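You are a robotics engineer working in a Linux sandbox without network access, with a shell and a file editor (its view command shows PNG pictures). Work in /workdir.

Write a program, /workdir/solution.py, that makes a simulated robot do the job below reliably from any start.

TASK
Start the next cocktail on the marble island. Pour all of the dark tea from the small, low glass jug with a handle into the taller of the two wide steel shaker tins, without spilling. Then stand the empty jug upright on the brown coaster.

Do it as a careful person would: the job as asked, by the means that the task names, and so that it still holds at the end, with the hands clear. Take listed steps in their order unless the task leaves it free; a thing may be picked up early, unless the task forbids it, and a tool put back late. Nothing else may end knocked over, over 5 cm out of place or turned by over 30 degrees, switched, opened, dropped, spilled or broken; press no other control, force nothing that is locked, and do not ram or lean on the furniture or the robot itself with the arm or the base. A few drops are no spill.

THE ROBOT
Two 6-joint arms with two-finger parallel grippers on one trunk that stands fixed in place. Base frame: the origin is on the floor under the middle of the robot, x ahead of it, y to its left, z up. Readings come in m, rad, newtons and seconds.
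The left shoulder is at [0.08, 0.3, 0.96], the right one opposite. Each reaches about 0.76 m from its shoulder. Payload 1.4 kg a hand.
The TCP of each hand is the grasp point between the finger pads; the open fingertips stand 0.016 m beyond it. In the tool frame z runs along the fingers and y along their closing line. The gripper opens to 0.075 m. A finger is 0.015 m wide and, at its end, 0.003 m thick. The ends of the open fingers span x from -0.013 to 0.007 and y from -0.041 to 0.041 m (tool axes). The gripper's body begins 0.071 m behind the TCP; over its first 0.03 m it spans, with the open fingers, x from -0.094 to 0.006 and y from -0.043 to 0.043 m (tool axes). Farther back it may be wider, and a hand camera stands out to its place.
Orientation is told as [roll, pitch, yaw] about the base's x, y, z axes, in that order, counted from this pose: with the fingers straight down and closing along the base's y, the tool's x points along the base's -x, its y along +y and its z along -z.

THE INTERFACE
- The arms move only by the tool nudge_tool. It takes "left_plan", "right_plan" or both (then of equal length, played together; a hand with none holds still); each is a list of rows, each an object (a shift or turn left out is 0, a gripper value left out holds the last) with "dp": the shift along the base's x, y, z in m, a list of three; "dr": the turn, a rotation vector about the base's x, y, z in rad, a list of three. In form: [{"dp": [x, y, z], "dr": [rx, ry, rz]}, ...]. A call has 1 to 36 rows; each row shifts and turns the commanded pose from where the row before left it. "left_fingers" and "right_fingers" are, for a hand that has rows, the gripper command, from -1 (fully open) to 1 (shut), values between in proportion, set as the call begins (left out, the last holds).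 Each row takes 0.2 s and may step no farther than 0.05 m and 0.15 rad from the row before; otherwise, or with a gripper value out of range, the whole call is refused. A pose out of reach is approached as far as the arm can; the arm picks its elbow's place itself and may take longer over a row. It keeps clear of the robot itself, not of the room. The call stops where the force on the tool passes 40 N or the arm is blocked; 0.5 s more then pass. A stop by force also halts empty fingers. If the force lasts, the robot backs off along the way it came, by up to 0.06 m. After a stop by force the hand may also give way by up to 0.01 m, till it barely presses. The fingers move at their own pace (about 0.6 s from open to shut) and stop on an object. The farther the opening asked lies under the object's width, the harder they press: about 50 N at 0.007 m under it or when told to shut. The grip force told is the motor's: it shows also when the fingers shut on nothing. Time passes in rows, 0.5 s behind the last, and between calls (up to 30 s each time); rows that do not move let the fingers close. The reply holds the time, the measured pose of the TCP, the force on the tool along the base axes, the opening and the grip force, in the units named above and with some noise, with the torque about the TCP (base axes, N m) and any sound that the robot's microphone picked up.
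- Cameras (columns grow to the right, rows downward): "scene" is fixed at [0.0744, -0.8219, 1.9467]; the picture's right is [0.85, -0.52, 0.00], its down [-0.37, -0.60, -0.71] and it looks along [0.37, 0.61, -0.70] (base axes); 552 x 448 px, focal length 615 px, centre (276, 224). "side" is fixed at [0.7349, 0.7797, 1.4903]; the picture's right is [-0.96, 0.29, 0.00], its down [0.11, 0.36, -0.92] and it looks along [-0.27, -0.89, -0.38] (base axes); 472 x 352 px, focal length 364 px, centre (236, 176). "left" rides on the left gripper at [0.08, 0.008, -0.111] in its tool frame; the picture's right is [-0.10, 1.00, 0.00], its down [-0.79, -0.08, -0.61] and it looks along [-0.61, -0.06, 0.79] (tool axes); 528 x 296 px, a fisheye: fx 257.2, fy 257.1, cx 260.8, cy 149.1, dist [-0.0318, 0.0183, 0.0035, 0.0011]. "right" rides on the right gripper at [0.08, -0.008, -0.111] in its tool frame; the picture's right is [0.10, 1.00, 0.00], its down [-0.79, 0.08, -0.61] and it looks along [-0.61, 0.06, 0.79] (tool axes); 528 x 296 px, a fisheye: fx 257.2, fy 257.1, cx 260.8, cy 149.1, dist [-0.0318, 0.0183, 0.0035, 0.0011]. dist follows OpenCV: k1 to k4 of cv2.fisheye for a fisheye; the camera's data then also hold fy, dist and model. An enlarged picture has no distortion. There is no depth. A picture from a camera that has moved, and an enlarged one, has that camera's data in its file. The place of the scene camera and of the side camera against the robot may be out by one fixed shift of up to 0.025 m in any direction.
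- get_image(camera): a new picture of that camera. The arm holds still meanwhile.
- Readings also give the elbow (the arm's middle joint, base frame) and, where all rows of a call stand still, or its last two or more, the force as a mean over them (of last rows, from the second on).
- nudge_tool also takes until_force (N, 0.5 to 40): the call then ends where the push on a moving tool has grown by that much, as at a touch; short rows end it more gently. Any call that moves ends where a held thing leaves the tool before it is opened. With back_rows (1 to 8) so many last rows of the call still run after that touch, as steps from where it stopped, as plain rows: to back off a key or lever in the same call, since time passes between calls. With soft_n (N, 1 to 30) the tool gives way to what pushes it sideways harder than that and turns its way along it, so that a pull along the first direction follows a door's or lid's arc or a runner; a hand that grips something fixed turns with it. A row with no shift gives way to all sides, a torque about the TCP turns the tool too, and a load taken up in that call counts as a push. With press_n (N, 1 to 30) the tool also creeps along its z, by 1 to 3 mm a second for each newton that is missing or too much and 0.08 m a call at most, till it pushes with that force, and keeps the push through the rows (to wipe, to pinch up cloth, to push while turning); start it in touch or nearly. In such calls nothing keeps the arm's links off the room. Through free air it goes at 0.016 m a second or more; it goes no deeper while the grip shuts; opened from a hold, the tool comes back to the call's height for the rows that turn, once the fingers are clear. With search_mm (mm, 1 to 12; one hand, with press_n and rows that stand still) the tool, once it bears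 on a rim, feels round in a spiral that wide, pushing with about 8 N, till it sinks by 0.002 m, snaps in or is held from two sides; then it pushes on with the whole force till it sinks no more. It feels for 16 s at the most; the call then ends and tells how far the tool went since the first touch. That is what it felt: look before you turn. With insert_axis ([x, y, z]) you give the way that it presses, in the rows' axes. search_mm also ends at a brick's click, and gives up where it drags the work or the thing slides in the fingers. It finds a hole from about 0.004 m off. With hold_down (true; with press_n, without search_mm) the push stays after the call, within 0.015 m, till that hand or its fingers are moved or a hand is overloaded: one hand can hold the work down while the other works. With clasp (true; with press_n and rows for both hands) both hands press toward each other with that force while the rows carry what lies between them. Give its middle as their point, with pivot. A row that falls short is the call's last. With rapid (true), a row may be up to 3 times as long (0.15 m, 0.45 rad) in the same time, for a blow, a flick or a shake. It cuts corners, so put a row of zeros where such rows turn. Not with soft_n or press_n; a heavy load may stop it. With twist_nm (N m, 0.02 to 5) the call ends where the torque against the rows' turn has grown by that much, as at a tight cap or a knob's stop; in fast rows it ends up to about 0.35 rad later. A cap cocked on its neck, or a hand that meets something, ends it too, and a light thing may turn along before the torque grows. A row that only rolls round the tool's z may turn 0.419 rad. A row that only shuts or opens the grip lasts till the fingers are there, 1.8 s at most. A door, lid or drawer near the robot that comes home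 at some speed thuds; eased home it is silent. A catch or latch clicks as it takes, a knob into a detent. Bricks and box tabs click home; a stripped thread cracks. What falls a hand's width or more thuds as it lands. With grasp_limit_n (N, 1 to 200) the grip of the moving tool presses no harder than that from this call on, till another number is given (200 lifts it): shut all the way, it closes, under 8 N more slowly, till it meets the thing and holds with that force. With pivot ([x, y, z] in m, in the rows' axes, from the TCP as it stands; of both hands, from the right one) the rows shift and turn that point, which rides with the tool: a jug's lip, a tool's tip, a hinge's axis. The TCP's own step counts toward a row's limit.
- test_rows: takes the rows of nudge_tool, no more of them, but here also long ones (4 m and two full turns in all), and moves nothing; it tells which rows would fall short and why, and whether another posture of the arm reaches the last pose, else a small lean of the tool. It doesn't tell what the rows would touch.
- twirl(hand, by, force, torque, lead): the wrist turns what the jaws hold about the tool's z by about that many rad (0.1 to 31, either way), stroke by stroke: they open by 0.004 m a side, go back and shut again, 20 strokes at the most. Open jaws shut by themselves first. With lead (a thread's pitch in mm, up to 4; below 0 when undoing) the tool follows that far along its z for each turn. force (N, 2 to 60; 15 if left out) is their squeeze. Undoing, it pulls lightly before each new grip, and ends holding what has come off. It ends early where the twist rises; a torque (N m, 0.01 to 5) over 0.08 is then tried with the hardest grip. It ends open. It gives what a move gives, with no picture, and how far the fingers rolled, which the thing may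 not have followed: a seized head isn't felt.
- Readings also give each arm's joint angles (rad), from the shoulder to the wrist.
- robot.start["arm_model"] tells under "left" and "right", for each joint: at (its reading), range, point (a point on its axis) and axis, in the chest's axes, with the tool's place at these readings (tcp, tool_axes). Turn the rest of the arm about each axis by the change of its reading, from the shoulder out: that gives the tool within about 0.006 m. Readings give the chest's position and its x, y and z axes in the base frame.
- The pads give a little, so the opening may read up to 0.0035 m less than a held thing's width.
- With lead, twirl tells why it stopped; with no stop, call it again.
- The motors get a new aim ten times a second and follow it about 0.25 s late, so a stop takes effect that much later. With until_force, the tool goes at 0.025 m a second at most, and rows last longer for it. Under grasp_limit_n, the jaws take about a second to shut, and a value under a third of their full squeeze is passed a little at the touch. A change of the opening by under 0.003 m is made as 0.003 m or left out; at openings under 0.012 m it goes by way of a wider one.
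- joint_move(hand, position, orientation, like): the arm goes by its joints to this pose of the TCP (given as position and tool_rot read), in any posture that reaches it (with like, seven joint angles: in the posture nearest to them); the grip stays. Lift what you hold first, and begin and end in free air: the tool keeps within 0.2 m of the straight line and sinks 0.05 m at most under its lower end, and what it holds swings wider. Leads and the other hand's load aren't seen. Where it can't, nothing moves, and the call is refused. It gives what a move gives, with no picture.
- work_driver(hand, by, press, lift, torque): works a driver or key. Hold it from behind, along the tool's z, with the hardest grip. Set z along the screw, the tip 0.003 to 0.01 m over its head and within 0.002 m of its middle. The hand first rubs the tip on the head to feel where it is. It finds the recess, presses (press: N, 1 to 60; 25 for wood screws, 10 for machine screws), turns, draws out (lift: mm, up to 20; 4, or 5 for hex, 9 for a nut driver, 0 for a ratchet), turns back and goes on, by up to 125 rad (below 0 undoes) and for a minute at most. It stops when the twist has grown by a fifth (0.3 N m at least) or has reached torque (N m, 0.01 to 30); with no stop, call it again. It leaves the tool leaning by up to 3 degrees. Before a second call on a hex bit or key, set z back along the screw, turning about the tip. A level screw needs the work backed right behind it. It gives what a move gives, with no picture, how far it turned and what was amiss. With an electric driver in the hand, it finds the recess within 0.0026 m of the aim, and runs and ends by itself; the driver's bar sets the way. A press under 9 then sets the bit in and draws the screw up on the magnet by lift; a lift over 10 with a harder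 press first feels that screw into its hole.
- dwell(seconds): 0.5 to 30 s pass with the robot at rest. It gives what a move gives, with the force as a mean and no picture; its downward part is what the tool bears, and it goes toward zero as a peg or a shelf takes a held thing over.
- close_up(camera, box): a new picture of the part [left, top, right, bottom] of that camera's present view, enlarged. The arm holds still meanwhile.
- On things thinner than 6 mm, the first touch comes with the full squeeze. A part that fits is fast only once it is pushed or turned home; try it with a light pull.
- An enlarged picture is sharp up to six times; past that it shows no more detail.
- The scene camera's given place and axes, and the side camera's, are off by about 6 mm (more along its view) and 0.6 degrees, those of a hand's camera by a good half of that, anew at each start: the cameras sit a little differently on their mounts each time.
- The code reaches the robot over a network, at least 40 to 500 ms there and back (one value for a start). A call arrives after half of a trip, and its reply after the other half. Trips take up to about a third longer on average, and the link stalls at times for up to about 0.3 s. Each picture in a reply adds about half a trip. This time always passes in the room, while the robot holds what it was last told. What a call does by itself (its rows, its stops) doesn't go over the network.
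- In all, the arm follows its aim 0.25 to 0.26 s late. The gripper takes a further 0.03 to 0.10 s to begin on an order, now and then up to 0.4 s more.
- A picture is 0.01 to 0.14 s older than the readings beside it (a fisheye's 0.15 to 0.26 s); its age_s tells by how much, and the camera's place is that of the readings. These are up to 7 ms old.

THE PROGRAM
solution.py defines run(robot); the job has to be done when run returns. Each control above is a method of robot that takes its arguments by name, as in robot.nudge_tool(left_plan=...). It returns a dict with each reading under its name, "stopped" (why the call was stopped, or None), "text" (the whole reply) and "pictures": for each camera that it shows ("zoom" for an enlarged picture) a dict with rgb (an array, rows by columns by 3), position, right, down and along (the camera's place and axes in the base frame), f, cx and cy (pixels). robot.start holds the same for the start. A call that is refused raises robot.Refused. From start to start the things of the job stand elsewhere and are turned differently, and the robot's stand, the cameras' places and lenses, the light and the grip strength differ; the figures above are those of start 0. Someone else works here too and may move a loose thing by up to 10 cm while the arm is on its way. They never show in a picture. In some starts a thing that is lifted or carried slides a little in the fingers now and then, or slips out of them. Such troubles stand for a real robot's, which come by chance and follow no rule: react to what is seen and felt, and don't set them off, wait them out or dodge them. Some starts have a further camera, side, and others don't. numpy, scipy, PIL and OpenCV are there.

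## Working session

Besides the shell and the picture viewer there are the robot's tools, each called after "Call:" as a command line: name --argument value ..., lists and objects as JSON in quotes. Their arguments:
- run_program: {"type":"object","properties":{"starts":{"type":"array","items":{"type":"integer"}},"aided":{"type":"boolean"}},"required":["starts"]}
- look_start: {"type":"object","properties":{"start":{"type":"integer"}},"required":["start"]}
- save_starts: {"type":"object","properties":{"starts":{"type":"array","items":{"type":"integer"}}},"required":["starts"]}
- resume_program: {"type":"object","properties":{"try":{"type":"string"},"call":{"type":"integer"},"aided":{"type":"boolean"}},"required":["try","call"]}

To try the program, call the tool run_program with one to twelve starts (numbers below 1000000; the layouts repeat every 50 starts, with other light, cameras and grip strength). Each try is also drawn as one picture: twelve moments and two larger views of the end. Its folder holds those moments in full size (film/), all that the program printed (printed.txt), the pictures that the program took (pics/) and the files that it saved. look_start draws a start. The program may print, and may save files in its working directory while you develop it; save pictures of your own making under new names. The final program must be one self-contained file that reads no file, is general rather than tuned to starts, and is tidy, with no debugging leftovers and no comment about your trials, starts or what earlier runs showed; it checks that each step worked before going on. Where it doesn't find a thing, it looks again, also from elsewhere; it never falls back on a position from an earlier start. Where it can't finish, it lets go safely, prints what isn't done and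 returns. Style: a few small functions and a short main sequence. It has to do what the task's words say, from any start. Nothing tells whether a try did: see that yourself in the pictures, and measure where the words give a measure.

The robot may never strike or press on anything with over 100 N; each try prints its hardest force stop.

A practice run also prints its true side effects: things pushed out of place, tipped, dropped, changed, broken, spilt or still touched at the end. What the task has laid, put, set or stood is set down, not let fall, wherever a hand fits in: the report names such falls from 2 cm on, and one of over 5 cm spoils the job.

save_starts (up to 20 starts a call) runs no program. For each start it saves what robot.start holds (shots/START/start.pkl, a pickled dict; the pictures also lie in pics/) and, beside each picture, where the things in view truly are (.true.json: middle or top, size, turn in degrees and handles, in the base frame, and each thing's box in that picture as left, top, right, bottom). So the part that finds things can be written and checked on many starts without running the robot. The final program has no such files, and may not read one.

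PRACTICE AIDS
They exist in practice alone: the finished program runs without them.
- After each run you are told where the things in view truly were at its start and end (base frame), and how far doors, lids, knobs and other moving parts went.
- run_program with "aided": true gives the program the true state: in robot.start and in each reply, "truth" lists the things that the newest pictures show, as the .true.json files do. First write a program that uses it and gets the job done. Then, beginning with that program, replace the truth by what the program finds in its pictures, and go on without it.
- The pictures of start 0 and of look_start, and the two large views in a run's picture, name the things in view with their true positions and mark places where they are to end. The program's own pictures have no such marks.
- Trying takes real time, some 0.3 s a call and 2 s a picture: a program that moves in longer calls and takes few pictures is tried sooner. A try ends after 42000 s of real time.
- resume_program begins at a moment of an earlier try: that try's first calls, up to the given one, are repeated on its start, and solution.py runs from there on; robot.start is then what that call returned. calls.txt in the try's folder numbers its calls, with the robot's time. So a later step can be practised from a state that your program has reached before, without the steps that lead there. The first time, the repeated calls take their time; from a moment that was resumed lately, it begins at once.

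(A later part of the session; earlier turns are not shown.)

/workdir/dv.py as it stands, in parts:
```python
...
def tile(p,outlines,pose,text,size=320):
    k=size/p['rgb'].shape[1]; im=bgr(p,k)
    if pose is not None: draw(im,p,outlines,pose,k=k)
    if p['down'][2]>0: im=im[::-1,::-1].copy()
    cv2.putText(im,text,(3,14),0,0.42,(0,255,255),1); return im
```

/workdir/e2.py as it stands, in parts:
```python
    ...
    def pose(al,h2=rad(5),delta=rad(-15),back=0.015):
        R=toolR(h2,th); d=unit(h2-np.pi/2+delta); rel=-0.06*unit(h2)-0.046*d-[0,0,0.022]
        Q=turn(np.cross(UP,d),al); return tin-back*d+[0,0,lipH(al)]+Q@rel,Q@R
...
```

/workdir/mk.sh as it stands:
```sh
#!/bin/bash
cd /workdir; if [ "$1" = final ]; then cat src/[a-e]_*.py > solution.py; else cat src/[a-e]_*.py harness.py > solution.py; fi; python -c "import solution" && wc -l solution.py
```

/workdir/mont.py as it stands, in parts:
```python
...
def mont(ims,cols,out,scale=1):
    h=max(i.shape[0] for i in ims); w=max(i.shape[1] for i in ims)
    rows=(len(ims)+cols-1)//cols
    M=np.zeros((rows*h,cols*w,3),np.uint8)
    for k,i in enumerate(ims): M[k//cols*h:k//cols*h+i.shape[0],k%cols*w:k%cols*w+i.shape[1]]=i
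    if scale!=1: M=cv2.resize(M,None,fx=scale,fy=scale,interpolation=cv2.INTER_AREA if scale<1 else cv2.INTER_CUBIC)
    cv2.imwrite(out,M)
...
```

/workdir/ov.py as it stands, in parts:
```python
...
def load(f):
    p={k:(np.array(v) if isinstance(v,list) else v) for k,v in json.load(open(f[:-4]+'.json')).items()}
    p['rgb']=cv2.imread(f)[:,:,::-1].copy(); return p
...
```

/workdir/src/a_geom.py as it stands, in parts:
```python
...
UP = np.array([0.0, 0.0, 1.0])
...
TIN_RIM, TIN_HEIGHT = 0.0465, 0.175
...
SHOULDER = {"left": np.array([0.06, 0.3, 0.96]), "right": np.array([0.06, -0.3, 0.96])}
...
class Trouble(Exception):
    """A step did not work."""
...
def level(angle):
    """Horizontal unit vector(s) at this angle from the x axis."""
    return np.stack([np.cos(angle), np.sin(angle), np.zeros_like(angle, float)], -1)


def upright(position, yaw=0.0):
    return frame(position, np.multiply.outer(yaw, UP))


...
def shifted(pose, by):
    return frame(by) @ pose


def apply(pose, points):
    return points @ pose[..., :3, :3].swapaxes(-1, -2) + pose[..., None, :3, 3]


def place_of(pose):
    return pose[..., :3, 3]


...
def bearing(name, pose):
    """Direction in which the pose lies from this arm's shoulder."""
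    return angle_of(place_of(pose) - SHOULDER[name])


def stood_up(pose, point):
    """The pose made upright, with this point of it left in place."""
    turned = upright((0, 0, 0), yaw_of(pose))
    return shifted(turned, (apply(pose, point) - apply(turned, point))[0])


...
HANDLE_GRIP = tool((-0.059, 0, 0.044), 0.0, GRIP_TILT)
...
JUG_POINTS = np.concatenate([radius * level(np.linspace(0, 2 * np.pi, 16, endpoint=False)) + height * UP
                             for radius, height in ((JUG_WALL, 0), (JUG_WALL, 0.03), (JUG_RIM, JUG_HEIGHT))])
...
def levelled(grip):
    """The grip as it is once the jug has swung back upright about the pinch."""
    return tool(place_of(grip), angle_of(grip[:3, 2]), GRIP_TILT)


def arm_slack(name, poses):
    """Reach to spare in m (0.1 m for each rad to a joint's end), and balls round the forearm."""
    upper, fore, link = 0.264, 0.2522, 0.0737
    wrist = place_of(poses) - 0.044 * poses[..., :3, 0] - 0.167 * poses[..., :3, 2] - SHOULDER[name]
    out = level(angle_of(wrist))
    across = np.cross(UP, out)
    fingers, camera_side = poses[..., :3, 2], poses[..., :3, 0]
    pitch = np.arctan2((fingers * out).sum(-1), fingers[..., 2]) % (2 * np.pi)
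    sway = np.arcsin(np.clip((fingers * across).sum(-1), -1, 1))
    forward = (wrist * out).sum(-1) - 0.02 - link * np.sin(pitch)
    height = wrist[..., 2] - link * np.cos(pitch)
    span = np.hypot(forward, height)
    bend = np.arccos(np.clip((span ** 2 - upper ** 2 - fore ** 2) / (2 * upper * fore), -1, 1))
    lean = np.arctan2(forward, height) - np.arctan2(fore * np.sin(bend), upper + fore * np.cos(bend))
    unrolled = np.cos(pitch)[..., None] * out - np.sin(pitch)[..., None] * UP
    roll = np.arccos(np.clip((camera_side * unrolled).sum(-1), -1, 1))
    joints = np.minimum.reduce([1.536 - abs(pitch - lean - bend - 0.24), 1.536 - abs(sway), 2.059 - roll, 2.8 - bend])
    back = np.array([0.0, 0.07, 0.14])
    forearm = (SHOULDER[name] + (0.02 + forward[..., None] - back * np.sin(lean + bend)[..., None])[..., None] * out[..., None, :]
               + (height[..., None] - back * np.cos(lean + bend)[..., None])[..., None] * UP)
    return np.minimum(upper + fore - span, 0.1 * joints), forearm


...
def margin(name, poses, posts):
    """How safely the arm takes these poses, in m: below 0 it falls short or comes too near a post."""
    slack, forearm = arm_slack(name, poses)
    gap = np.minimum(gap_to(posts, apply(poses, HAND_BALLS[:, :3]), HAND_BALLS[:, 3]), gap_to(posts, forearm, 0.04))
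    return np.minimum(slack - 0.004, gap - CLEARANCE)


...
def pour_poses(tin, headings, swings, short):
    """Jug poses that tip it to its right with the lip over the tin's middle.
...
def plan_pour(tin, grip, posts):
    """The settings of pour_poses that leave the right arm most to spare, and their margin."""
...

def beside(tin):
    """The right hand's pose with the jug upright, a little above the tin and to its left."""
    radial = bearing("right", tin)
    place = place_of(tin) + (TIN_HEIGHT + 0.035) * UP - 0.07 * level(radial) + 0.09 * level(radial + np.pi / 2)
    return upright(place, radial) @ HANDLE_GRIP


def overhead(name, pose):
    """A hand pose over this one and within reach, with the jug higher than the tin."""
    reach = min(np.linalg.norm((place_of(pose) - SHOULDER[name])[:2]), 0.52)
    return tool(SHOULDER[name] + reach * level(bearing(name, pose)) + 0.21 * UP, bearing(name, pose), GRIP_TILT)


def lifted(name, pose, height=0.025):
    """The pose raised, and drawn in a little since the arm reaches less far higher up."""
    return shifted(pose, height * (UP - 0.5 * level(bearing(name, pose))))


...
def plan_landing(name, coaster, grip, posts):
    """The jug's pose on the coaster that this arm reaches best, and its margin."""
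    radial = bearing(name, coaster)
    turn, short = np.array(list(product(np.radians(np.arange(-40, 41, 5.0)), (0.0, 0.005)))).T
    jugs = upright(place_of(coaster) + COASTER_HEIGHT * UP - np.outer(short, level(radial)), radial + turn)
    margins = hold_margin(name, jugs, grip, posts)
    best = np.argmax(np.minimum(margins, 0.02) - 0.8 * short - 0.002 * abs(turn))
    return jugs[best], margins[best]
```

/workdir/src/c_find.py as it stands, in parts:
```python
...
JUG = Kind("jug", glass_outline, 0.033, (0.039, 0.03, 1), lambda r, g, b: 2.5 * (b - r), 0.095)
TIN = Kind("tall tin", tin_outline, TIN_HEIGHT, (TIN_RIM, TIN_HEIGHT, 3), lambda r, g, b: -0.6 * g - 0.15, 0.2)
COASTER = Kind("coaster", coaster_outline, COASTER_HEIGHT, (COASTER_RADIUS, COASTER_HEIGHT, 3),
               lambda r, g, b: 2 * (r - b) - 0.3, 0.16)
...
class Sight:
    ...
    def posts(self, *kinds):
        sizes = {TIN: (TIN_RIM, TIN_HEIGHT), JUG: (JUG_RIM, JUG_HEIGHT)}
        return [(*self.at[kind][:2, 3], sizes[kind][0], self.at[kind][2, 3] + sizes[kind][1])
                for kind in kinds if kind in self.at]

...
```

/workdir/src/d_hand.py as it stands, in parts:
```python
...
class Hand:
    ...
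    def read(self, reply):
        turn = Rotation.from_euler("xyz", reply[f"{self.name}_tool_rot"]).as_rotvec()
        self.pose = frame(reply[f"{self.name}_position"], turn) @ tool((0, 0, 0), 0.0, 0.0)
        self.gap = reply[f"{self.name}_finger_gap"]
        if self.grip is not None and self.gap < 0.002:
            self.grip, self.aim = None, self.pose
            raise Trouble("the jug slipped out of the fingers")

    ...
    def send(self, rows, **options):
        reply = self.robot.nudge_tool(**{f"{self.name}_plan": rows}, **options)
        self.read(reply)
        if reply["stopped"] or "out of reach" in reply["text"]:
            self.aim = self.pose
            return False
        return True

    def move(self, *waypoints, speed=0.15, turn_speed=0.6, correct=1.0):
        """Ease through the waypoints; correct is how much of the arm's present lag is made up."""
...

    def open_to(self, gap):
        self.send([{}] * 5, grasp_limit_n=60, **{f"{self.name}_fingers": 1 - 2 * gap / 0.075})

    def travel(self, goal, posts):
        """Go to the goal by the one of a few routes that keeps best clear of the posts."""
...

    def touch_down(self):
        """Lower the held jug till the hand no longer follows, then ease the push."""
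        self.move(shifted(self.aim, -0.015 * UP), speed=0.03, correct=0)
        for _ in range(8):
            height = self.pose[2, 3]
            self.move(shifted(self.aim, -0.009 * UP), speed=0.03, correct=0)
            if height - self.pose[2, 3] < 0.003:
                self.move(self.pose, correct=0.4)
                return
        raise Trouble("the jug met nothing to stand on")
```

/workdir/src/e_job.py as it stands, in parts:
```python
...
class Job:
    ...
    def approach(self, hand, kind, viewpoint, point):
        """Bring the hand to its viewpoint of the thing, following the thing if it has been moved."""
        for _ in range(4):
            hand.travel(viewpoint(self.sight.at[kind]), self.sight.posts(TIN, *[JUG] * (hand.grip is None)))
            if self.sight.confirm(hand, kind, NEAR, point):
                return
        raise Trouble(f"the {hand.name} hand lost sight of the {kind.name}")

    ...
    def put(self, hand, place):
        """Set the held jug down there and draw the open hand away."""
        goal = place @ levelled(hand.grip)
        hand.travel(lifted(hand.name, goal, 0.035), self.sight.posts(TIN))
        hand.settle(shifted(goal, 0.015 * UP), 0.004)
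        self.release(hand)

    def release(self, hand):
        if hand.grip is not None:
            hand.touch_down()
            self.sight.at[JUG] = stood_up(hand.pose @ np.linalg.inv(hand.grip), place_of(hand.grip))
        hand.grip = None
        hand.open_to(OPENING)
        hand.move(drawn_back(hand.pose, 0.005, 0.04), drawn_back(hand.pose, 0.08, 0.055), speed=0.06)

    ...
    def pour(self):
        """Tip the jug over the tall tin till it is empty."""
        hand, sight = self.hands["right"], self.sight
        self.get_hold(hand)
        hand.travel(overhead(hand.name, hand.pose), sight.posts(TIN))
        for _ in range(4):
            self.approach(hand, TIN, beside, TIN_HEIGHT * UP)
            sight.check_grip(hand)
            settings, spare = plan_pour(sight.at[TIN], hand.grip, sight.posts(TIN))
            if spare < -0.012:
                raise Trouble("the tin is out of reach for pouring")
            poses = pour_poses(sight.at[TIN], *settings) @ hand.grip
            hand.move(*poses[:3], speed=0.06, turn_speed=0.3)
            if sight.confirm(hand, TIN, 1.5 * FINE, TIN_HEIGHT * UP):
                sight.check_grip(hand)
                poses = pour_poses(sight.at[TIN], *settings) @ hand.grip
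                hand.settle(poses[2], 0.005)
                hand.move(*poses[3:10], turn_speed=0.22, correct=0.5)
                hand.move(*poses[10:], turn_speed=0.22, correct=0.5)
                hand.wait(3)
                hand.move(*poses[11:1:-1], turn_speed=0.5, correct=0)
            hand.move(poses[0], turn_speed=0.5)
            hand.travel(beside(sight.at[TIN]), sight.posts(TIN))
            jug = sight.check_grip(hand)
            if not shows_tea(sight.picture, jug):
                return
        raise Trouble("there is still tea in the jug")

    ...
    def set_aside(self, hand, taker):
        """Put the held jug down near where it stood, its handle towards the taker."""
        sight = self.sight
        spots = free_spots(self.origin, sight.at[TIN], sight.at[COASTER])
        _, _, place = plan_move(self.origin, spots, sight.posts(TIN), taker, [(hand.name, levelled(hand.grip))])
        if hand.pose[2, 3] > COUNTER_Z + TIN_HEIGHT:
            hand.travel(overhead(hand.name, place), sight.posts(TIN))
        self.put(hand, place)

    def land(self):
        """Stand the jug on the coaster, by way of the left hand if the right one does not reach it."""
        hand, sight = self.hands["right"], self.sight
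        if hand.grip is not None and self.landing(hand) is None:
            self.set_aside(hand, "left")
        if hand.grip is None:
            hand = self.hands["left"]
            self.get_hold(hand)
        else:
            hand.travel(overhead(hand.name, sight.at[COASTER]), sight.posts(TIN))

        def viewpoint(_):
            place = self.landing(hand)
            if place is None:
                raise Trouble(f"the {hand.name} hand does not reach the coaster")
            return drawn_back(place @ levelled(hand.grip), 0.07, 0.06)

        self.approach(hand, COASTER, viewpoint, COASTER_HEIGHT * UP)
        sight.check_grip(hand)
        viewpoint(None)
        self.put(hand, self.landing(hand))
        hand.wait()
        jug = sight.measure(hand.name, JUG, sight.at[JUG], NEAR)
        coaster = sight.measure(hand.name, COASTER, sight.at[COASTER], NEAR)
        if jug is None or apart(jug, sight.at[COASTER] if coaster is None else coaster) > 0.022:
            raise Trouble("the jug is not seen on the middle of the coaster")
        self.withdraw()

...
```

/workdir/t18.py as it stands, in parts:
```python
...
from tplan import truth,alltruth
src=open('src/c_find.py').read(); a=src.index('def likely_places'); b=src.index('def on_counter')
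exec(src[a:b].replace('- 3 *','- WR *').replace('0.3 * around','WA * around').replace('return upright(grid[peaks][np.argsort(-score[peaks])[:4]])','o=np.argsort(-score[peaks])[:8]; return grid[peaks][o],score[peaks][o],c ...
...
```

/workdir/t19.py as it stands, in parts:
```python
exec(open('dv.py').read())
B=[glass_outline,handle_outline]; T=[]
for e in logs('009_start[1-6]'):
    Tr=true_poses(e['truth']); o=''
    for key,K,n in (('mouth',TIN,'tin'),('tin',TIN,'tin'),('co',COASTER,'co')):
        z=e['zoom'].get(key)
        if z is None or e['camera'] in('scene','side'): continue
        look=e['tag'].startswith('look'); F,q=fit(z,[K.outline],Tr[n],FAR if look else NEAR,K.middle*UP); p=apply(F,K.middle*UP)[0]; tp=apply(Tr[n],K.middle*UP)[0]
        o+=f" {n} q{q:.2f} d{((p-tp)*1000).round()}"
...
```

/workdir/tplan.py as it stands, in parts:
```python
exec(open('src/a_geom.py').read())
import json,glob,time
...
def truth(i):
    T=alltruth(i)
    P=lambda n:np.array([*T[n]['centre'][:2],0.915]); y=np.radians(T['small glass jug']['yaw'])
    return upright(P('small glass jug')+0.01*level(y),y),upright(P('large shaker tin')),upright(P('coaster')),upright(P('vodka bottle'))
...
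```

```bash
cd /workdir && cat runs/012_start0/text.txt; echo; cat runs/012_start4/text.txt
```

```text
  0     0 pour
  0     0 survey right
  4     5   #0 scene tall tin s20 q0.39  -guess [-7, -9, 11] -true [-11, 10, 11] 
  6     5   #1 scene jug s20 q0.19  -guess [-3, -4, 7] -true [-7, 14, 7] yaw0 tilt1
  8     5   #2 scene coaster s20 q0.27  -guess [3, 6, -5] -true [-8, 20, -5] 
 12    16   #3 right jug s25 q0.22  -guess [0, -18, -11] -true [-2, 2, -11] yaw0 tilt3
 13    16   #4 right coaster s25 q0.26  -guess [7, -14, -11] -true [-4, 1, -11] 
 13    16 take right H
 16    22   #5 right jug s13 q0.23  -guess [4, -2, -10] -true [9, 4, -10] yaw0 tilt3
 20    29   #6 right jug s8 q0.17  -guess [3, -3, 0] -true [13, 1, -8] yaw0 tilt3
 24    38   STOP stopped in row 10 (right hand): the held thing left the tool; the commanded pose is now the measured one []
 24    38 PRINT Trouble while pouring the tea into the tall tin: the jug slipped out of the fingers.
 24    38 let_go
 27    48 pour
 27    48 survey right
 29    48   #7 scene tall tin s20 q0.38  -guess [-5, -7, 8] -true [-9, 12, 8] 
 31    48   #8 scene jug s20 q0.18  -guess [-5, -8, 10] -true [-8, 12, 10] yaw1 tilt0
 33    48   #9 scene coaster s20 q0.27  -guess [3, 6, -5] -true [-8, 20, -5] 
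 37    58   #10 right jug s25 q0.20  -guess [-10, 4, -10] -true [3, 5, -16] yaw1 tilt2
 38    58   #11 right coaster s25 q0.26  -guess [-9, 4, -5] -true [-4, 1, -11] 
 38    58 take right H
 41    64   #12 right jug s13 q0.21  -guess [0, -4, -10] -true [11, 6, -10] yaw1 tilt2
 44    69   #13 right jug s8 q0.16  -guess [0, -2, 2] -true [11, 3, -7] yaw1 tilt3
 50    80   #14 grip q0.16 [-3, -1, 3] rot [-1.0, 3.0, -1.0] gap 0.0061 true tilt 5 z 0.93 tea 0.06
 50    80   lifted 24 gap 0.0061
 54    87   #15 right tall tin s13 q0.29  -guess [-3, -4, -8] -true [7, -2, -13] 
 56    89   #16 grip q0.17 [-4, -1, -1] rot [-0.0, -5.0, -0.0] gap 0.0061 true tilt 4 z 1.112 tea 0.17
 59    96   #17 right tall tin s8 q0.20 REJECT -guess [3, -1, 5] -true [10, -3, -7] 
 61    96   #18 scene tall tin s20 q0.32  -guess [-3, -5, 5] -true [-7, 14, 5] 
 65   104   #19 grip q0.18 [-4, -2, -2] rot [0.0, -5.0, -0.0] gap 0.0061 true tilt 3 z 1.111 tea 0.16
 68   107   #20 right tall tin s13 q0.32  -guess [-1, 3, 0] -true [7, 1, -13] 
 70   109   #21 grip q0.18 [-4, -1, -2] rot [-0.0, -5.0, -0.0] gap 0.0061 true tilt 3 z 1.11 tea 0.16
 73   116   #22 right tall tin s8 q0.20  -guess [4, -4, 5] -true [11, -3, -8] 
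 75   118   #23 grip q0.14 [-3, -1, 1] rot [0.0, -6.0, -0.0] gap 0.0061 true tilt 16 z 1.081 tea 0.17
 77   128   poured True [5, -3, 29]
 78   128    jug-tin [5, 27, 94] planned [7, 33, 67] tilt 92
 79   133   poured True [4, -1, 17]
 80   133    jug-tin [-9, 8, 92] planned [-6, 10, 78] tilt 121
 86   148   #24 grip q0.17 [-4, -1, -2] rot [0.0, -12.0, 0.0] gap 0.0059 true tilt 10 z 1.101 tea -0.03
 86   148 land
 90   157   #25 right coaster s13 q0.27  -guess [6, 5, -1] -true [5, 0, -8] 
 92   159   #26 grip q0.16 [0, 0, 1] rot [0.0, -14.0, 1.0] gap 0.0059 true tilt 14 z 0.953 tea 0.04
 92   159 put right [596, 174, 913] 41
 99   171   down [-3, -2, 1]
101   177   put off by [9, 7, 20]
103   178   #27 right jug s13 q0.16  -guess [2, 4, -18] -true [12, 4, -6] yaw-0 tilt3
104   178   #28 right coaster s13 q0.20  -guess [0, 1, 3] -true [2, -3, -5] 

  0     0 pour
  0     0 survey right
  4     5   #0 scene tall tin s20 q0.39  -guess [-13, -7, 12] -true [4, -18, 12] 
  6     5   #1 scene jug s20 q0.21  -guess [-12, -18, 13] -true [5, -13, 14] yaw1 tilt1
  8     5   #2 scene coaster s20 q0.29  -guess [-4, -7, 7] -true [9, -13, 7] 
 12    14   #3 right jug s25 q0.26  -guess [0, 16, 19] -true [14, 14, 19] yaw2 tilt4
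 13    14   #4 right coaster s25 q0.28  -guess [1, 15, 24] -true [14, 10, 24] 
 18    25   #5 left jug s25 q0.20  -guess [-16, 5, -12] -true [-8, 14, -12] yaw-1 tilt1
 19    25   #6 left coaster s25 q0.22  -guess [-19, 9, -15] -true [-10, 11, -15] 
 19    25 take left W
 22    30   #7 left jug s13 q0.24  -guess [0, -1, 0] -true [1, 9, 0] yaw2 tilt2
 25    36   #8 left jug s8 q0.22  -guess [-1, 1, -2] -true [0, 8, -1] yaw-0 tilt2
 31    47   lifted 35 gap 0.0066
 31    47 put left [567, 90, 914] 48
 38    58   down [-11, 0, 0]
 40    63   put off by [3, 0, 3]
 40    63 survey right
 43    67   #9 scene tall tin s20 q0.39  -guess [-13, -7, 12] -true [4, -18, 12] 
 45    67   #10 scene jug s20 q0.22  -guess [-11, -15, 11] -true [9, -13, 12] yaw-1 tilt1
 47    67   #11 scene coaster s20 q0.30  -guess [-5, -9, 9] -true [8, -15, 9] 
 51    75   #12 right jug s25 q0.23  -guess [13, 7, 20] -true [16, 13, 20] yaw-1 tilt4
 52    75   #13 right coaster s25 q0.28  -guess [14, 5, 25] -true [13, 9, 24] 
 52    75 take right H
 55    80   #14 right jug s13 q0.20  -guess [-5, 5, 16] -true [6, 13, 17] yaw-0 tilt1
 58    85   #15 right jug s8 q0.19  -guess [-1, -1, 0] -true [6, 12, 16] yaw-1 tilt3
 64    94   #16 grip q0.19 [-5, 1, -2] rot [0.0, 2.0, 1.0] gap 0.006 true tilt 6 z 0.926 tea 0.23
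 64    94   lifted 23 gap 0.006
 68   102   #17 right tall tin s13 q0.29  -guess [6, -1, 2] -true [8, 3, 14] 
 70   103   #18 grip q0.14 [-5, 1, 0] rot [0.0, 1.0, -0.0] gap 0.006 true tilt 6 z 1.112 tea 0.15
 73   109   #19 right tall tin s8 q0.30  -guess [0, -2, 0] -true [8, 0, 15] 
 75   110   #20 grip q0.17 [-5, 2, -1] rot [0.0, -1.0, 0.0] gap 0.006 true tilt 18 z 1.098 tea 0.14
 78   121   poured True [3, 0, 29]
 79   121    jug-tin [8, 36, 97] planned [-3, 34, 67] tilt 87
 80   125   poured True [4, 0, 17]
 81   125    jug-tin [5, 13, 99] planned [-8, 8, 78] tilt 117
 87   139   #21 grip q0.14 [-6, 1, -1] rot [1.0, -2.0, 0.0] gap 0.0058 true tilt 9 z 1.104 tea -0.02
 87   139 land
 87   139 set_aside right left
 88   141 put right [581, 84, 928] -6
 93   151   down [-11, -3, 0]
 95   156   put off by [3, 5, 2]
 95   156 survey left
 98   160   #22 scene tall tin s20 q0.38  -guess [-10, -9, 11] -true [5, -18, 11] 
100   160   #23 scene jug s50 q0.19  -guess [-9, -15, 21] -true [5, -24, 20] yaw-1 tilt1
102   160   #24 scene coaster s20 q0.29  -guess [-5, -9, 10] -true [8, -15, 10] 
106   169   #25 left jug s25 q0.19  -guess [-16, 5, -28] -true [-3, 9, -13] yaw1 tilt2
107   169   #26 left coaster s25 q0.22  -guess [-19, 5, -28] -true [-12, 11, -13] 
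107   169 take left H
110   173   #27 left jug s13 q0.19  -guess [-1, 1, -12] -true [4, 6, -12] yaw1 tilt2
113   178   #28 left jug s8 q0.19  -guess [1, 1, 0] -true [5, 6, -10] yaw0 tilt0
120   189   #29 grip q0.16 [3, -1, 0] rot [0.0, 1.0, 1.0] gap 0.0056 true tilt 3 z 0.946 tea -0.05
120   189   lifted 39 gap 0.0056
123   195   #30 left coaster s13 q0.27  -guess [0, -12, -8] -true [-2, 2, -18] 
125   196   #31 grip q0.14 [1, -1, -1] rot [1.0, -5.0, 0.0] gap 0.0056 true tilt 2 z 0.99 tea -0.03
125   196 put left [571, 272, 903] -3
131   206   down [-7, -2, 0]
133   211   put off by [10, -1, 7]
135   212   #32 left jug s13 q0.18  -guess [0, 0, -7] -true [5, 0, -17] yaw1 tilt2
136   212   #33 left coaster s13 q0.21  -guess [0, -2, -1] -true [-2, 0, -19] 
```

```bash
cd /workdir && python - <<'EOF'
s=open('src/a_geom.py').read()
a=s.index('def beside'); b=s.index('def lifted')
s=s[:a]+'''def beside(tin):
    """The jug's pose a little above the tin and to its left, from where the right hand sees the tin's mouth."""
    radial = bearing("right", tin)
    place = place_of(tin) + (TIN_HEIGHT + 0.035) * UP - 0.07 * level(radial) + 0.09 * level(radial + np.pi / 2)
    return upright(place, radial)


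def overhead(name, pose):
    """The jug's pose over this place, higher than the tin and within this arm's reach."""
    reach = min(np.linalg.norm((place_of(pose) - SHOULDER[name])[:2]), 0.58)
    return upright(SHOULDER[name] + reach * level(bearing(name, pose)) + 0.166 * UP, bearing(name, pose))


'''+s[b:]
s=s.replace('''def arm_slack''','''def droop(grip):
    """How far the jug's foot hangs down for having swung about the pinch."""
    return -apply(levelled(grip) @ np.linalg.inv(grip), JUG_POINTS)[:, 2].min()


def arm_slack''')
s=s.replace("(0.0, 0.005)))).T","(0.005, 0.01)))).T")
open('src/a_geom.py','w').write(s)
s=open('src/d_hand.py').read()
s=s.replace('''    def open_to(self, gap):
        self.send([{}] * 5, grasp_limit_n=60,''','''    def open_to(self, gap, force=60):
        self.send([{}] * 5, grasp_limit_n=force,''')
a=s.index('    def touch_down')
s=s[:a]+'''    def sink(self, depth):
        """Aim lower by this much; returns how far the hand really went."""
        height = self.pose[2, 3]
        self.move(shifted(self.aim, -depth * UP), speed=0.03, correct=0)
        return height - self.pose[2, 3]

    def touch_down(self):
        """Lower the held jug till the hand no longer follows, let it swing level, and ease the push."""
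        self.sink(0.015)
        if not any(self.sink(0.009) < 0.003 for _ in range(9)):
            raise Trouble("the jug met nothing to stand on")
        if droop(self.grip) > 0.008:
            self.open_to(0, force=3)
            self.sink(droop(self.grip) - 0.005)
        self.move(self.pose, correct=0.4)
'''
open('src/d_hand.py','w').write(s)
s=open('src/e_job.py').read()
s=s.replace('''        goal = place @ levelled(hand.grip)
        hand.travel(lifted''','''        goal = shifted(place @ levelled(hand.grip), droop(hand.grip) * UP)
        hand.travel(lifted''')
s=s.replace("self.sight.at[JUG] = stood_up(hand.pose @ np.linalg.inv(hand.grip), place_of(hand.grip))","self.sight.at[JUG] = stood_up(hand.pose @ np.linalg.inv(levelled(hand.grip)), place_of(hand.grip))")
s=s.replace("hand.travel(overhead(hand.name, hand.pose), sight.posts(TIN))","hand.travel(overhead(hand.name, self.origin) @ hand.grip, sight.posts(TIN))")
s=s.replace("self.approach(hand, TIN, beside, TIN_HEIGHT * UP)","self.approach(hand, TIN, lambda tin: beside(tin) @ hand.grip, TIN_HEIGHT * UP)")
s=s.replace("hand.travel(beside(sight.at[TIN]), ","hand.travel(beside(sight.at[TIN]) @ hand.grip, ")
s=s.replace("hand.travel(overhead(hand.name, place), ","hand.travel(overhead(hand.name, place) @ hand.grip, ")
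s=s.replace("hand.travel(overhead(hand.name, sight.at[COASTER]), ","hand.travel(overhead(hand.name, sight.at[COASTER]) @ hand.grip, ")
s=s.replace("levelled(hand.grip), 0.07, 0.06)","levelled(hand.grip), 0.07, 0.055 + droop(hand.grip))")
open('src/e_job.py','w').write(s)
s=open('src/c_find.py').read()
s=s.replace("-0.6 * g - 0.15, 0.2)","-0.6 * g - 0.15, 0.17)")
open('src/c_find.py','w').write(s)
s=open('dv.py').read()
s+='''def entries(run):
    L=pickle.load(open(f'runs/{run}/log.pkl','rb'))
    for e in L: e['z']['rgb']=cv2.imdecode(e['z']['jpg'],1); e['z']['edges']=None
    return L
OUTL={'jug':[glass_outline,handle_outline],'held':[glass_outline,handle_outline],'tall tin':[tin_outline],'coaster':[coaster_outline]}
'''
open('dv.py','w').write(s)
open('show.py','w').write('''exec(open('dv.py').read())
T=[]
for a in sys.argv[1:]:
    run,ids=a.split(':'); L=entries(run)
    for i in ids.split(','):
        e=L[int(i)]; T.append(tile(e['z'],OUTL[e['kind']],e['fit'],f"{run[4:]} #{i} {e['camera']} q{e['q']:.2f}",340))
mont(T,min(4,len(T)),'v/m.png')
''')
open('brief.py','w').write('''import sys,re,glob
for f in sorted(glob.glob(f'runs/{sys.argv[1]}/text.txt')):
    print('==',f.split('/')[1]); o=[]
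    for l in open(f):
        t=l[10:].strip(); m=re.match(r'#(\\d+) (\\w+) (.*?) s(\\d+) q([\\d.]+) (REJECT)? ?-guess (\\[.*?\\]) -true (\\[.*?\\]|False) ?(yaw(-?\\d+))?',t)
        if m:
            i,cam,kind,s,q,rej,g,tr,_,yaw=m.groups(); g=eval(g); q=float(q); lim={'jug':.13,'tall tin':.23,'coaster':.2}[kind]
            far=max(map(abs,g))>(7 if s=='8' else 20 if s=='13' else 40) or (tr!='False' and max(map(abs,eval(tr)))>35)
            if rej or q<lim or far or (yaw and abs(int(yaw))>4): o.append(f"#{i} {cam} {kind} s{s} q{q} {rej or ''} g{g} t{tr} y{yaw}")
        elif 'grip' in t and t.startswith('#'):
            m=re.match(r'#(\\d+) grip q([\\d.]+) (\\[.*?\\]) rot (\\[.*?\\]).*tea (.*)',t); p,r=eval(m[3]),eval(m[4])
            o.append(f"g{int(r[1])}" +(f"(#{m[1]} q{m[2]} {p} {r})" if float(m[2])<.12 or max(map(abs,p))>7 or max(abs(r[0]),abs(r[2]))>3 else '')+f"t{m[5][:-1] if 0 else m[5]}".replace('0.','.'))
        elif t.startswith('jug-tin'):
            a,b=[eval(x) for x in re.findall(r'\\[.*?\\]',t)]; o.append('err'+str([x-y for x,y in zip(a,b)]))
        elif t.startswith(('survey','poured True','pour','put r','put l')) and not t.startswith('poured False'): continue
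        else: o.append(re.sub(r' gap.*','',t)[:110] if not l.startswith(('Trace','  File')) else l)
    print(' | '.join(o).replace(', ',','))
''')
EOF
./mk.sh; python brief.py '012_*'; python show.py 012_start0:6,13,17,23
```

```text
972 solution.py
== 012_start0
take right H | STOP stopped in row 10 (right hand): the held thing left the tool; the commanded pose is now the measured one  | PRINT Trouble while pouring the tea into the tall tin: the jug slipped out of the fingers. | let_go | take right H | g3t.06 | lifted 24 | g-5t.17 | #17 right tall tin s8 q0.2 REJECT g[3,-1,5] t[10,-3,-7] yNone | g-5t.16 | g-5t.16 | #22 right tall tin s8 q0.2  g[4,-4,5] t[11,-3,-8] yNone | g-6t.17 | err[-2,-6,27] | err[-3,-2,14] | g-12t-.03 | land | g-14t.04 | down [-3,-2,1] | put off by [9,7,20]
== 012_start4
take left W | lifted 35 | down [-11,0,0] | put off by [3,0,3] | take right H | g2t.23 | lifted 23 | g1t.15 | g-1t.14 | err[11,2,30] | err[13,5,21] | g-2t-.02 | land | set_aside right left | down [-11,-3,0] | put off by [3,5,2] | take left H | g1t-.05 | lifted 39 | g-5t-.03 | down [-7,-2,0] | put off by [10,-1,7]
```

View /workdir/v/m.png

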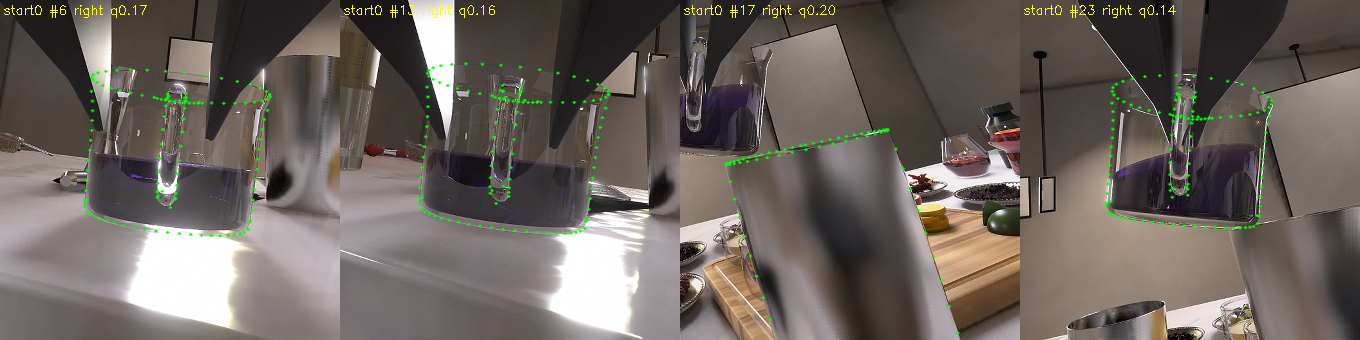

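```bash
cd /workdir && sed -i 's/^LIP_HEIGHTS = .*/LIP_HEIGHTS = np.array([0.095, 0.093, 0.087, 0.077, 0.065, 0.052, 0.04, 0.03, 0.024, 0.021, 0.021, 0.021, 0.021])/; s/(TIN_HEIGHT + 0.035) \* UP/(TIN_HEIGHT + 0.04) * UP/' src/a_geom.py && python - <<'EOF'
exec(open('tplan.py').read().split("if __name__")[0])
o=[]
for i in range(40):
    jug,tin,co,bo=truth(i); posts=[(*place_of(tin)[:2],TIN_RIM,1.09)]
    opt,pm=plan_pour(tin,HANDLE_GRIP,posts); P=pour_poses(tin,*opt)@HANDLE_GRIP
    o.append((round(pm*1000),round(opt[2]*1000),round(arm_slack('right',P)[0].min()*1000),round(margin('right',beside(tin)@HANDLE_GRIP,posts)*1000)))
print(sorted(o,key=lambda x:x[2])[:10])
EOF
./mk.sh
```

```text
[(6, 8, 10, 29), (8, 8, 12, 31), (8, 16, 12, 16), (9, 8, 13, 35), (9, 0, 13, 58), (9, 8, 13, 35), (9, 8, 13, 31), (9, 0, 13, 71), (9, 0, 14, 72), (9, 0, 14, 59)]
972 solution.py
```

Call:
run_program --starts '[1,2,3,5,7,13,30,38]' --aided true

```text
start 1: the program ran to its end; ended at 113 s after 65 calls; force stops 0; side effects: none; picture: runs/013_start1/film.png
truly, at the start (base frame, m): small glass jug middle [0.574, -0.041, 0.948], turned 59.0 degrees; large shaker tin middle [0.566, -0.288, 1.003], turned -56.0 degrees; coaster middle [0.531, 0.189, 0.918], turned 145.0 degrees; vodka bottle middle [0.68, 0.243, 1.067], turned 82.0 degrees; tall cocktail glass middle [0.65, -0.523, 0.994], turned 90.0 degrees; ice cube middle [0.635, -0.517, 1.054], turned 71.0 degrees; wooden cork stopper middle [0.68, 0.243, 1.219], turned 82.0 degrees; long bar spoon middle [0.807, 0.073, 0.921], turned -175.0 degrees; measuring jug middle [0.78, 0.51, 0.987], turned 150.0 degrees; ice cube middle [0.665, -0.514, 1.055], turned -56.0 degrees
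truly, at the end (base frame, m): small glass jug middle [0.522, 0.18, 0.954], turned 46.0 degrees; large shaker tin middle [0.566, -0.288, 1.003], turned -56.0 degrees; coaster middle [0.531, 0.189, 0.918], turned 145.0 degrees; vodka bottle middle [0.68, 0.243, 1.067], turned 82.0 degrees; ice cube middle [0.635, -0.517, 1.054], turned 71.0 degrees
truly, parts that move: island barware drawer slides from 0 (shut) to 400 (open) mm: 0 at the start, 0 to 0 on the way, 0 at the end

start 2: the program ran to its end; ended at 274 s after 186 calls; force stops 0; side effects: none; picture: runs/013_start2/film.png
truly, at the start (base frame, m): small glass jug middle [0.652, -0.06, 0.948], turned 163.0 degrees; large shaker tin middle [0.687, -0.225, 1.003], turned -7.0 degrees; coaster middle [0.569, 0.15, 0.918], turned 170.0 degrees; vodka bottle middle [0.73, 0.293, 1.067], turned 82.0 degrees; tall cocktail glass middle [0.7, -0.473, 0.994], turned 90.0 degrees; ice cube middle [0.685, -0.467, 1.054], turned 71.0 degrees; ice cube middle [0.715, -0.464, 1.055], turned -56.0 degrees; tall cocktail glass middle [0.696, -0.572, 0.994], turned 90.0 degrees
truly, at the end (base frame, m): small glass jug middle [0.652, -0.06, 0.948], turned 163.0 degrees; large shaker tin middle [0.687, -0.225, 1.003], turned -7.0 degrees; coaster middle [0.569, 0.15, 0.918], turned 170.0 degrees
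truly, parts that move: island barware drawer slides from 0 (shut) to 400 (open) mm: 0 at the start, 0 to 0 on the way, 0 at the end
Trouble while pouring the tea into the tall tin: the jug stands badly for this grip.
Trouble while pouring the tea into the tall tin: the jug stands badly for this grip.
Trouble while pouring the tea into the tall tin: the jug stands badly for this grip.
Trouble while pouring the tea into the tall tin: the jug stands badly for this grip.
Trouble while pouring the tea into the tall tin: the jug stands badly for this grip.
Trouble while pouring the tea into the tall tin: the jug stands badly for this grip.
Trouble while pouring the tea into the tall tin: the jug stands badly for this grip.
Trouble while pouring the tea into the tall tin: the jug stands badly for this grip.
Not done: pouring the tea into the tall tin and standing the jug on the coaster

start 3: the program ran to its end; ended at 133 s after 69 calls; force stops 0; side effects: none; picture: runs/013_start3/film.png
truly, at the start (base frame, m): small glass jug middle [0.554, -0.018, 0.948], turned 43.0 degrees; large shaker tin middle [0.567, -0.2, 1.003], turned 87.0 degrees; coaster middle [0.55, 0.249, 0.918], turned -46.0 degrees; vodka bottle middle [0.68, 0.293, 1.067], turned 82.0 degrees; tall cocktail glass middle [0.65, -0.473, 0.994], turned 90.0 degrees; tall cocktail glass middle [0.646, -0.572, 0.994], turned 90.0 degrees; long bar spoon middle [0.807, 0.123, 0.921], turned -175.0 degrees; wooden cork stopper middle [0.68, 0.293, 1.219], turned 82.0 degrees; steel jigger middle [0.814, 0.172, 0.976], turned 90.0 degrees; black napkin middle [0.778, 0.076, 0.917], its own corners [[0.871, 0.01, 0.916], [0.872, 0.016, 0.917], [0.864, 0.014, 0.918], [0.864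, 0.016, 0.919]], 26% lying open
truly, at the end (base frame, m): small glass jug middle [0.543, 0.234, 0.954], turned 52.0 degrees; large shaker tin middle [0.567, -0.2, 1.003], turned 87.0 degrees; coaster middle [0.55, 0.249, 0.918], turned -46.0 degrees; vodka bottle middle [0.68, 0.293, 1.067], turned 82.0 degrees; tall cocktail glass middle [0.65, -0.473, 0.994], turned 90.0 degrees
truly, parts that move: island barware drawer slides from 0 (shut) to 400 (open) mm: 0 at the start, 0 to 0 on the way, 0 at the end

start 5: the program ran to its end; ended at 295 s after 166 calls; force stops 0; side effects: none; picture: runs/013_start5/film.png
truly, at the start (base frame, m): small glass jug middle [0.638, 0.004, 0.948], turned 90.0 degrees; large shaker tin middle [0.609, -0.142, 1.003], turned -156.0 degrees; coaster middle [0.536, 0.23, 0.918], turned 30.0 degrees; vodka bottle middle [0.68, 0.293, 1.067], turned 82.0 degrees; tall cocktail glass middle [0.65, -0.473, 0.994], turned 90.0 degrees; ice cube middle [0.635, -0.467, 1.054], turned 71.0 degrees; ice cube middle [0.665, -0.464, 1.055], turned -56.0 degrees; tall cocktail glass middle [0.646, -0.572, 0.994], turned 90.0 degrees; long bar spoon middle [0.807, 0.123, 0.921], turned -175.0 degrees; wooden cork stopper middle [0.68, 0.293, 1.219], turned 82.0 degrees; steel jigger middle [0.814, 0.172, 0.976], turned 90.0 degrees; black napkin middle [0.778, 0.076, 0.917], its own corners [[0.871, 0.01, 0.916], [0.872, 0.016, 0.917], [0.864, 0.014, 0.918], [0.864, 0.016, 0.919]], 26% lying open
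truly, at the end (base frame, m): small glass jug middle [0.526, 0.221, 0.954], turned 49.0 degrees; large shaker tin middle [0.609, -0.142, 1.003], turned -156.0 degrees; coaster middle [0.536, 0.23, 0.918], turned 30.0 degrees; ice cube middle [0.635, -0.467, 1.054], turned 71.0 degrees; vodka bottle middle [0.68, 0.293, 1.067], turned 82.0 degrees; tall cocktail glass middle [0.65, -0.473, 0.994], turned 90.0 degrees; ice cube middle [0.665, -0.464, 1.055], turned -56.0 degrees
truly, parts that move: island barware drawer slides from 0 (shut) to 400 (open) mm: 0 at the start, 0 to 0 on the way, 0 at the end
Trouble while pouring the tea into the tall tin: the right hand lost sight of the tall tin.

start 7: the program ran to its end; ended at 461 s after 291 calls; force stops 0; side effects: spilled 7 ml or g; something was spilt; picture: runs/013_start7/film.png
truly, at the start (base frame, m): small glass jug middle [0.59, 0.043, 0.948], turned -90.0 degrees; large shaker tin middle [0.572, -0.222, 1.003], turned -126.0 degrees; coaster middle [0.545, 0.251, 0.918], turned -136.0 degrees; vodka bottle middle [0.68, 0.293, 1.067], turned 82.0 degrees; tall cocktail glass middle [0.65, -0.473, 0.994], turned 90.0 degrees; ice cube middle [0.635, -0.467, 1.054], turned 71.0 degrees; ice cube middle [0.665, -0.464, 1.055], turned -56.0 degrees; tall cocktail glass middle [0.646, -0.572, 0.994], turned 90.0 degrees; ice cube middle [0.636, -0.565, 1.055], turned 70.0 degrees; ice cube middle [0.661, -0.573, 1.057], turned -94.0 degrees; long bar spoon middle [0.807, 0.123, 0.921], turned -175.0 degrees; wooden cork stopper middle [0.68, 0.293, 1.219], turned 82.0 degrees; steel jigger middle [0.814, 0.172, 0.976], turned 90.0 degrees; black napkin middle [0.778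, 0.076, 0.917], its own corners [[0.871, 0.01, 0.916], [0.872, 0.016, 0.917], [0.864, 0.014, 0.918], [0.864, 0.016, 0.919]], 26% lying open
truly, at the end (base frame, m): small glass jug middle [0.537, 0.239, 0.954], turned 45.0 degrees; large shaker tin middle [0.572, -0.222, 1.003], turned -126.0 degrees; coaster middle [0.545, 0.251, 0.918], turned -136.0 degrees; ice cube middle [0.635, -0.467, 1.054], turned 71.0 degrees; vodka bottle middle [0.68, 0.293, 1.067], turned 82.0 degrees; tall cocktail glass middle [0.65, -0.473, 0.994], turned 90.0 degrees; ice cube middle [0.665, -0.464, 1.055], turned -56.0 degrees
truly, parts that move: island barware drawer slides from 0 (shut) to 400 (open) mm: 0 at the start, 0 to 0 on the way, 0 at the end
Trouble while pouring the tea into the tall tin: the jug slipped out of the fingers.
Trouble while pouring the tea into the tall tin: there is still tea in the jug.
Trouble while pouring the tea into the tall tin: the jug slipped out of the fingers.

start 13: the program ran to its end; ended at 189 s after 142 calls; force stops 0; side effects: none; picture: runs/013_start13/film.png
truly, at the start (base frame, m): small glass jug middle [0.624, -0.009, 0.948], turned -79.0 degrees; large shaker tin middle [0.58, -0.17, 1.003], turned -15.0 degrees; coaster middle [0.541, 0.231, 0.918], turned -35.0 degrees; vodka bottle middle [0.68, 0.293, 1.067], turned 82.0 degrees; tall cocktail glass middle [0.65, -0.473, 0.994], turned 90.0 degrees; ice cube middle [0.635, -0.467, 1.054], turned 71.0 degrees; ice cube middle [0.665, -0.464, 1.055], turned -56.0 degrees; tall cocktail glass middle [0.646, -0.572, 0.994], turned 90.0 degrees; long bar spoon middle [0.807, 0.123, 0.921], turned -175.0 degrees; wooden cork stopper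 middle [0.68, 0.293, 1.219], turned 82.0 degrees; steel jigger middle [0.814, 0.172, 0.976], turned 90.0 degrees; black napkin middle [0.778, 0.076, 0.917], its own corners [[0.871, 0.01, 0.916], [0.872, 0.016, 0.917], [0.864, 0.014, 0.918], [0.864, 0.016, 0.919]], 26% lying open
truly, at the end (base frame, m): small glass jug middle [0.624, -0.009, 0.948], turned -79.0 degrees; large shaker tin middle [0.58, -0.17, 1.003], turned -15.0 degrees; coaster middle [0.541, 0.231, 0.918], turned -35.0 degrees; ice cube middle [0.635, -0.467, 1.054], turned 71.0 degrees; vodka bottle middle [0.68, 0.293, 1.067], turned 82.0 degrees; tall cocktail glass middle [0.65, -0.473, 0.994], turned 90.0 degrees; ice cube middle [0.665, -0.464, 1.055], turned -56.0 degrees
Trouble while pouring the tea into the tall tin: the left arm has no clear way.
Trouble while pouring the tea into the tall tin: the left arm has no clear way.
Trouble while pouring the tea into the tall tin: the left arm has no clear way.
Trouble while pouring the tea into the tall tin: the left arm has no clear way.
Trouble while pouring the tea into the tall tin: the left arm has no clear way.
Trouble while pouring the tea into the tall tin: the left arm has no clear way.
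Trouble while pouring the tea into the tall tin: the left arm has no clear way.
Trouble while pouring the tea into the tall tin: the left arm has no clear way.
Not done: pouring the tea into the tall tin and standing the jug on the coaster

start 30: the program ran to its end; ended at 214 s after 105 calls; force stops 0; side effects: none; picture: runs/013_start30/film.png
truly, at the start (base frame, m): small glass jug middle [0.603, 0.017, 0.948], turned 176.0 degrees; large shaker tin middle [0.64, -0.104, 1.003], turned -174.0 degrees; coaster middle [0.528, 0.246, 0.918], turned 117.0 degrees; vodka bottle middle [0.68, 0.293, 1.067], turned 82.0 degrees; tall cocktail glass middle [0.65, -0.473, 0.994], turned 90.0 degrees; ice cube middle [0.635, -0.467, 1.054], turned 71.0 degrees; ice cube middle [0.665, -0.464, 1.055], turned -56.0 degrees; tall cocktail glass middle [0.646, -0.572, 0.994], turned 90.0 degrees; long bar spoon middle [0.807, 0.123, 0.921], turned -175.0 degrees; wooden cork stopper middle [0.68, 0.293, 1.219], turned 82.0 degrees; steel jigger middle [0.814, 0.172, 0.976], turned 90.0 degrees; black napkin middle [0.778, 0.076, 0.917], its own corners [[0.871, 0.01, 0.916], [0.872, 0.016, 0.917], [0.864, 0.014, 0.918], [0.864, 0.016, 0.919]], 26% lying open
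truly, at the end (base frame, m): small glass jug middle [0.519, 0.237, 0.954], turned 48.0 degrees; large shaker tin middle [0.64, -0.104, 1.003], turned -174.0 degrees; coaster middle [0.528, 0.246, 0.918], turned 117.0 degrees; ice cube middle [0.635, -0.467, 1.054], turned 71.0 degrees; vodka bottle middle [0.68, 0.293, 1.067], turned 82.0 degrees; tall cocktail glass middle [0.65, -0.473, 0.994], turned 90.0 degrees; ice cube middle [0.665, -0.464, 1.055], turned -56.0 degrees
truly, parts that move: island barware drawer slides from 0 (shut) to 400 (open) mm: 0 at the start, 0 to 0 on the way, 0 at the end

start 38: the program ran to its end; ended at 337 s after 225 calls; force stops 0; side effects: none; picture: runs/013_start38/film.png
truly, at the start (base frame, m): small glass jug middle [0.617, -0.036, 0.948], turned -171.0 degrees; large shaker tin middle [0.611, -0.229, 1.003], turned -22.0 degrees; coaster middle [0.525, 0.115, 0.918], turned -105.0 degrees; vodka bottle middle [0.68, 0.243, 1.067], turned 82.0 degrees; tall cocktail glass middle [0.65, -0.523, 0.994], turned 90.0 degrees; ice cube middle [0.635, -0.517, 1.054], turned 71.0 degrees; ice cube middle [0.665, -0.514, 1.055], turned -56.0 degrees; tall cocktail glass middle [0.646, -0.622, 0.994], turned 90.0 degrees; island barware drawer middle [0.748, -0.075, 0.763], slid to 0.0 (shut 0.0, open 0.4); wooden cork stopper middle [0.68, 0.243, 1.219], turned 82.0 degrees; long bar spoon middle [0.807, 0.073, 0.921], turned -175.0 degrees; measuring jug middle [0.78, 0.51, 0.987], turned 150.0 degrees
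truly, at the end (base frame, m): small glass jug middle [0.577, 0.007, 0.948], turned -170.0 degrees; large shaker tin middle [0.611, -0.229, 1.003], turned -22.0 degrees; coaster middle [0.525, 0.115, 0.918], turned -105.0 degrees; vodka bottle middle [0.68, 0.243, 1.067], turned 82.0 degrees; ice cube middle [0.635, -0.517, 1.054], turned 71.0 degrees
truly, parts that move: island barware drawer slides from 0 (shut) to 400 (open) mm: 0 at the start, 0 to 0 on the way, 0 at the end
Trouble while pouring the tea into the tall tin: the jug is no longer in front of the fingers.
Trouble while pouring the tea into the tall tin: the jug slipped out of the fingers.
Trouble while pouring the tea into the tall tin: the jug is no longer in front of the fingers.
Trouble while pouring the tea into the tall tin: the left arm has no clear way.
Trouble while pouring the tea into the tall tin: the jug stands badly for this grip.
Trouble while pouring the tea into the tall tin: the left arm has no clear way.
Trouble while pouring the tea into the tall tin: the left arm has no clear way.
Trouble while pouring the tea into the tall tin: the left arm has no clear way.
Not done: pouring the tea into the tall tin and standing the jug on the coaster
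```

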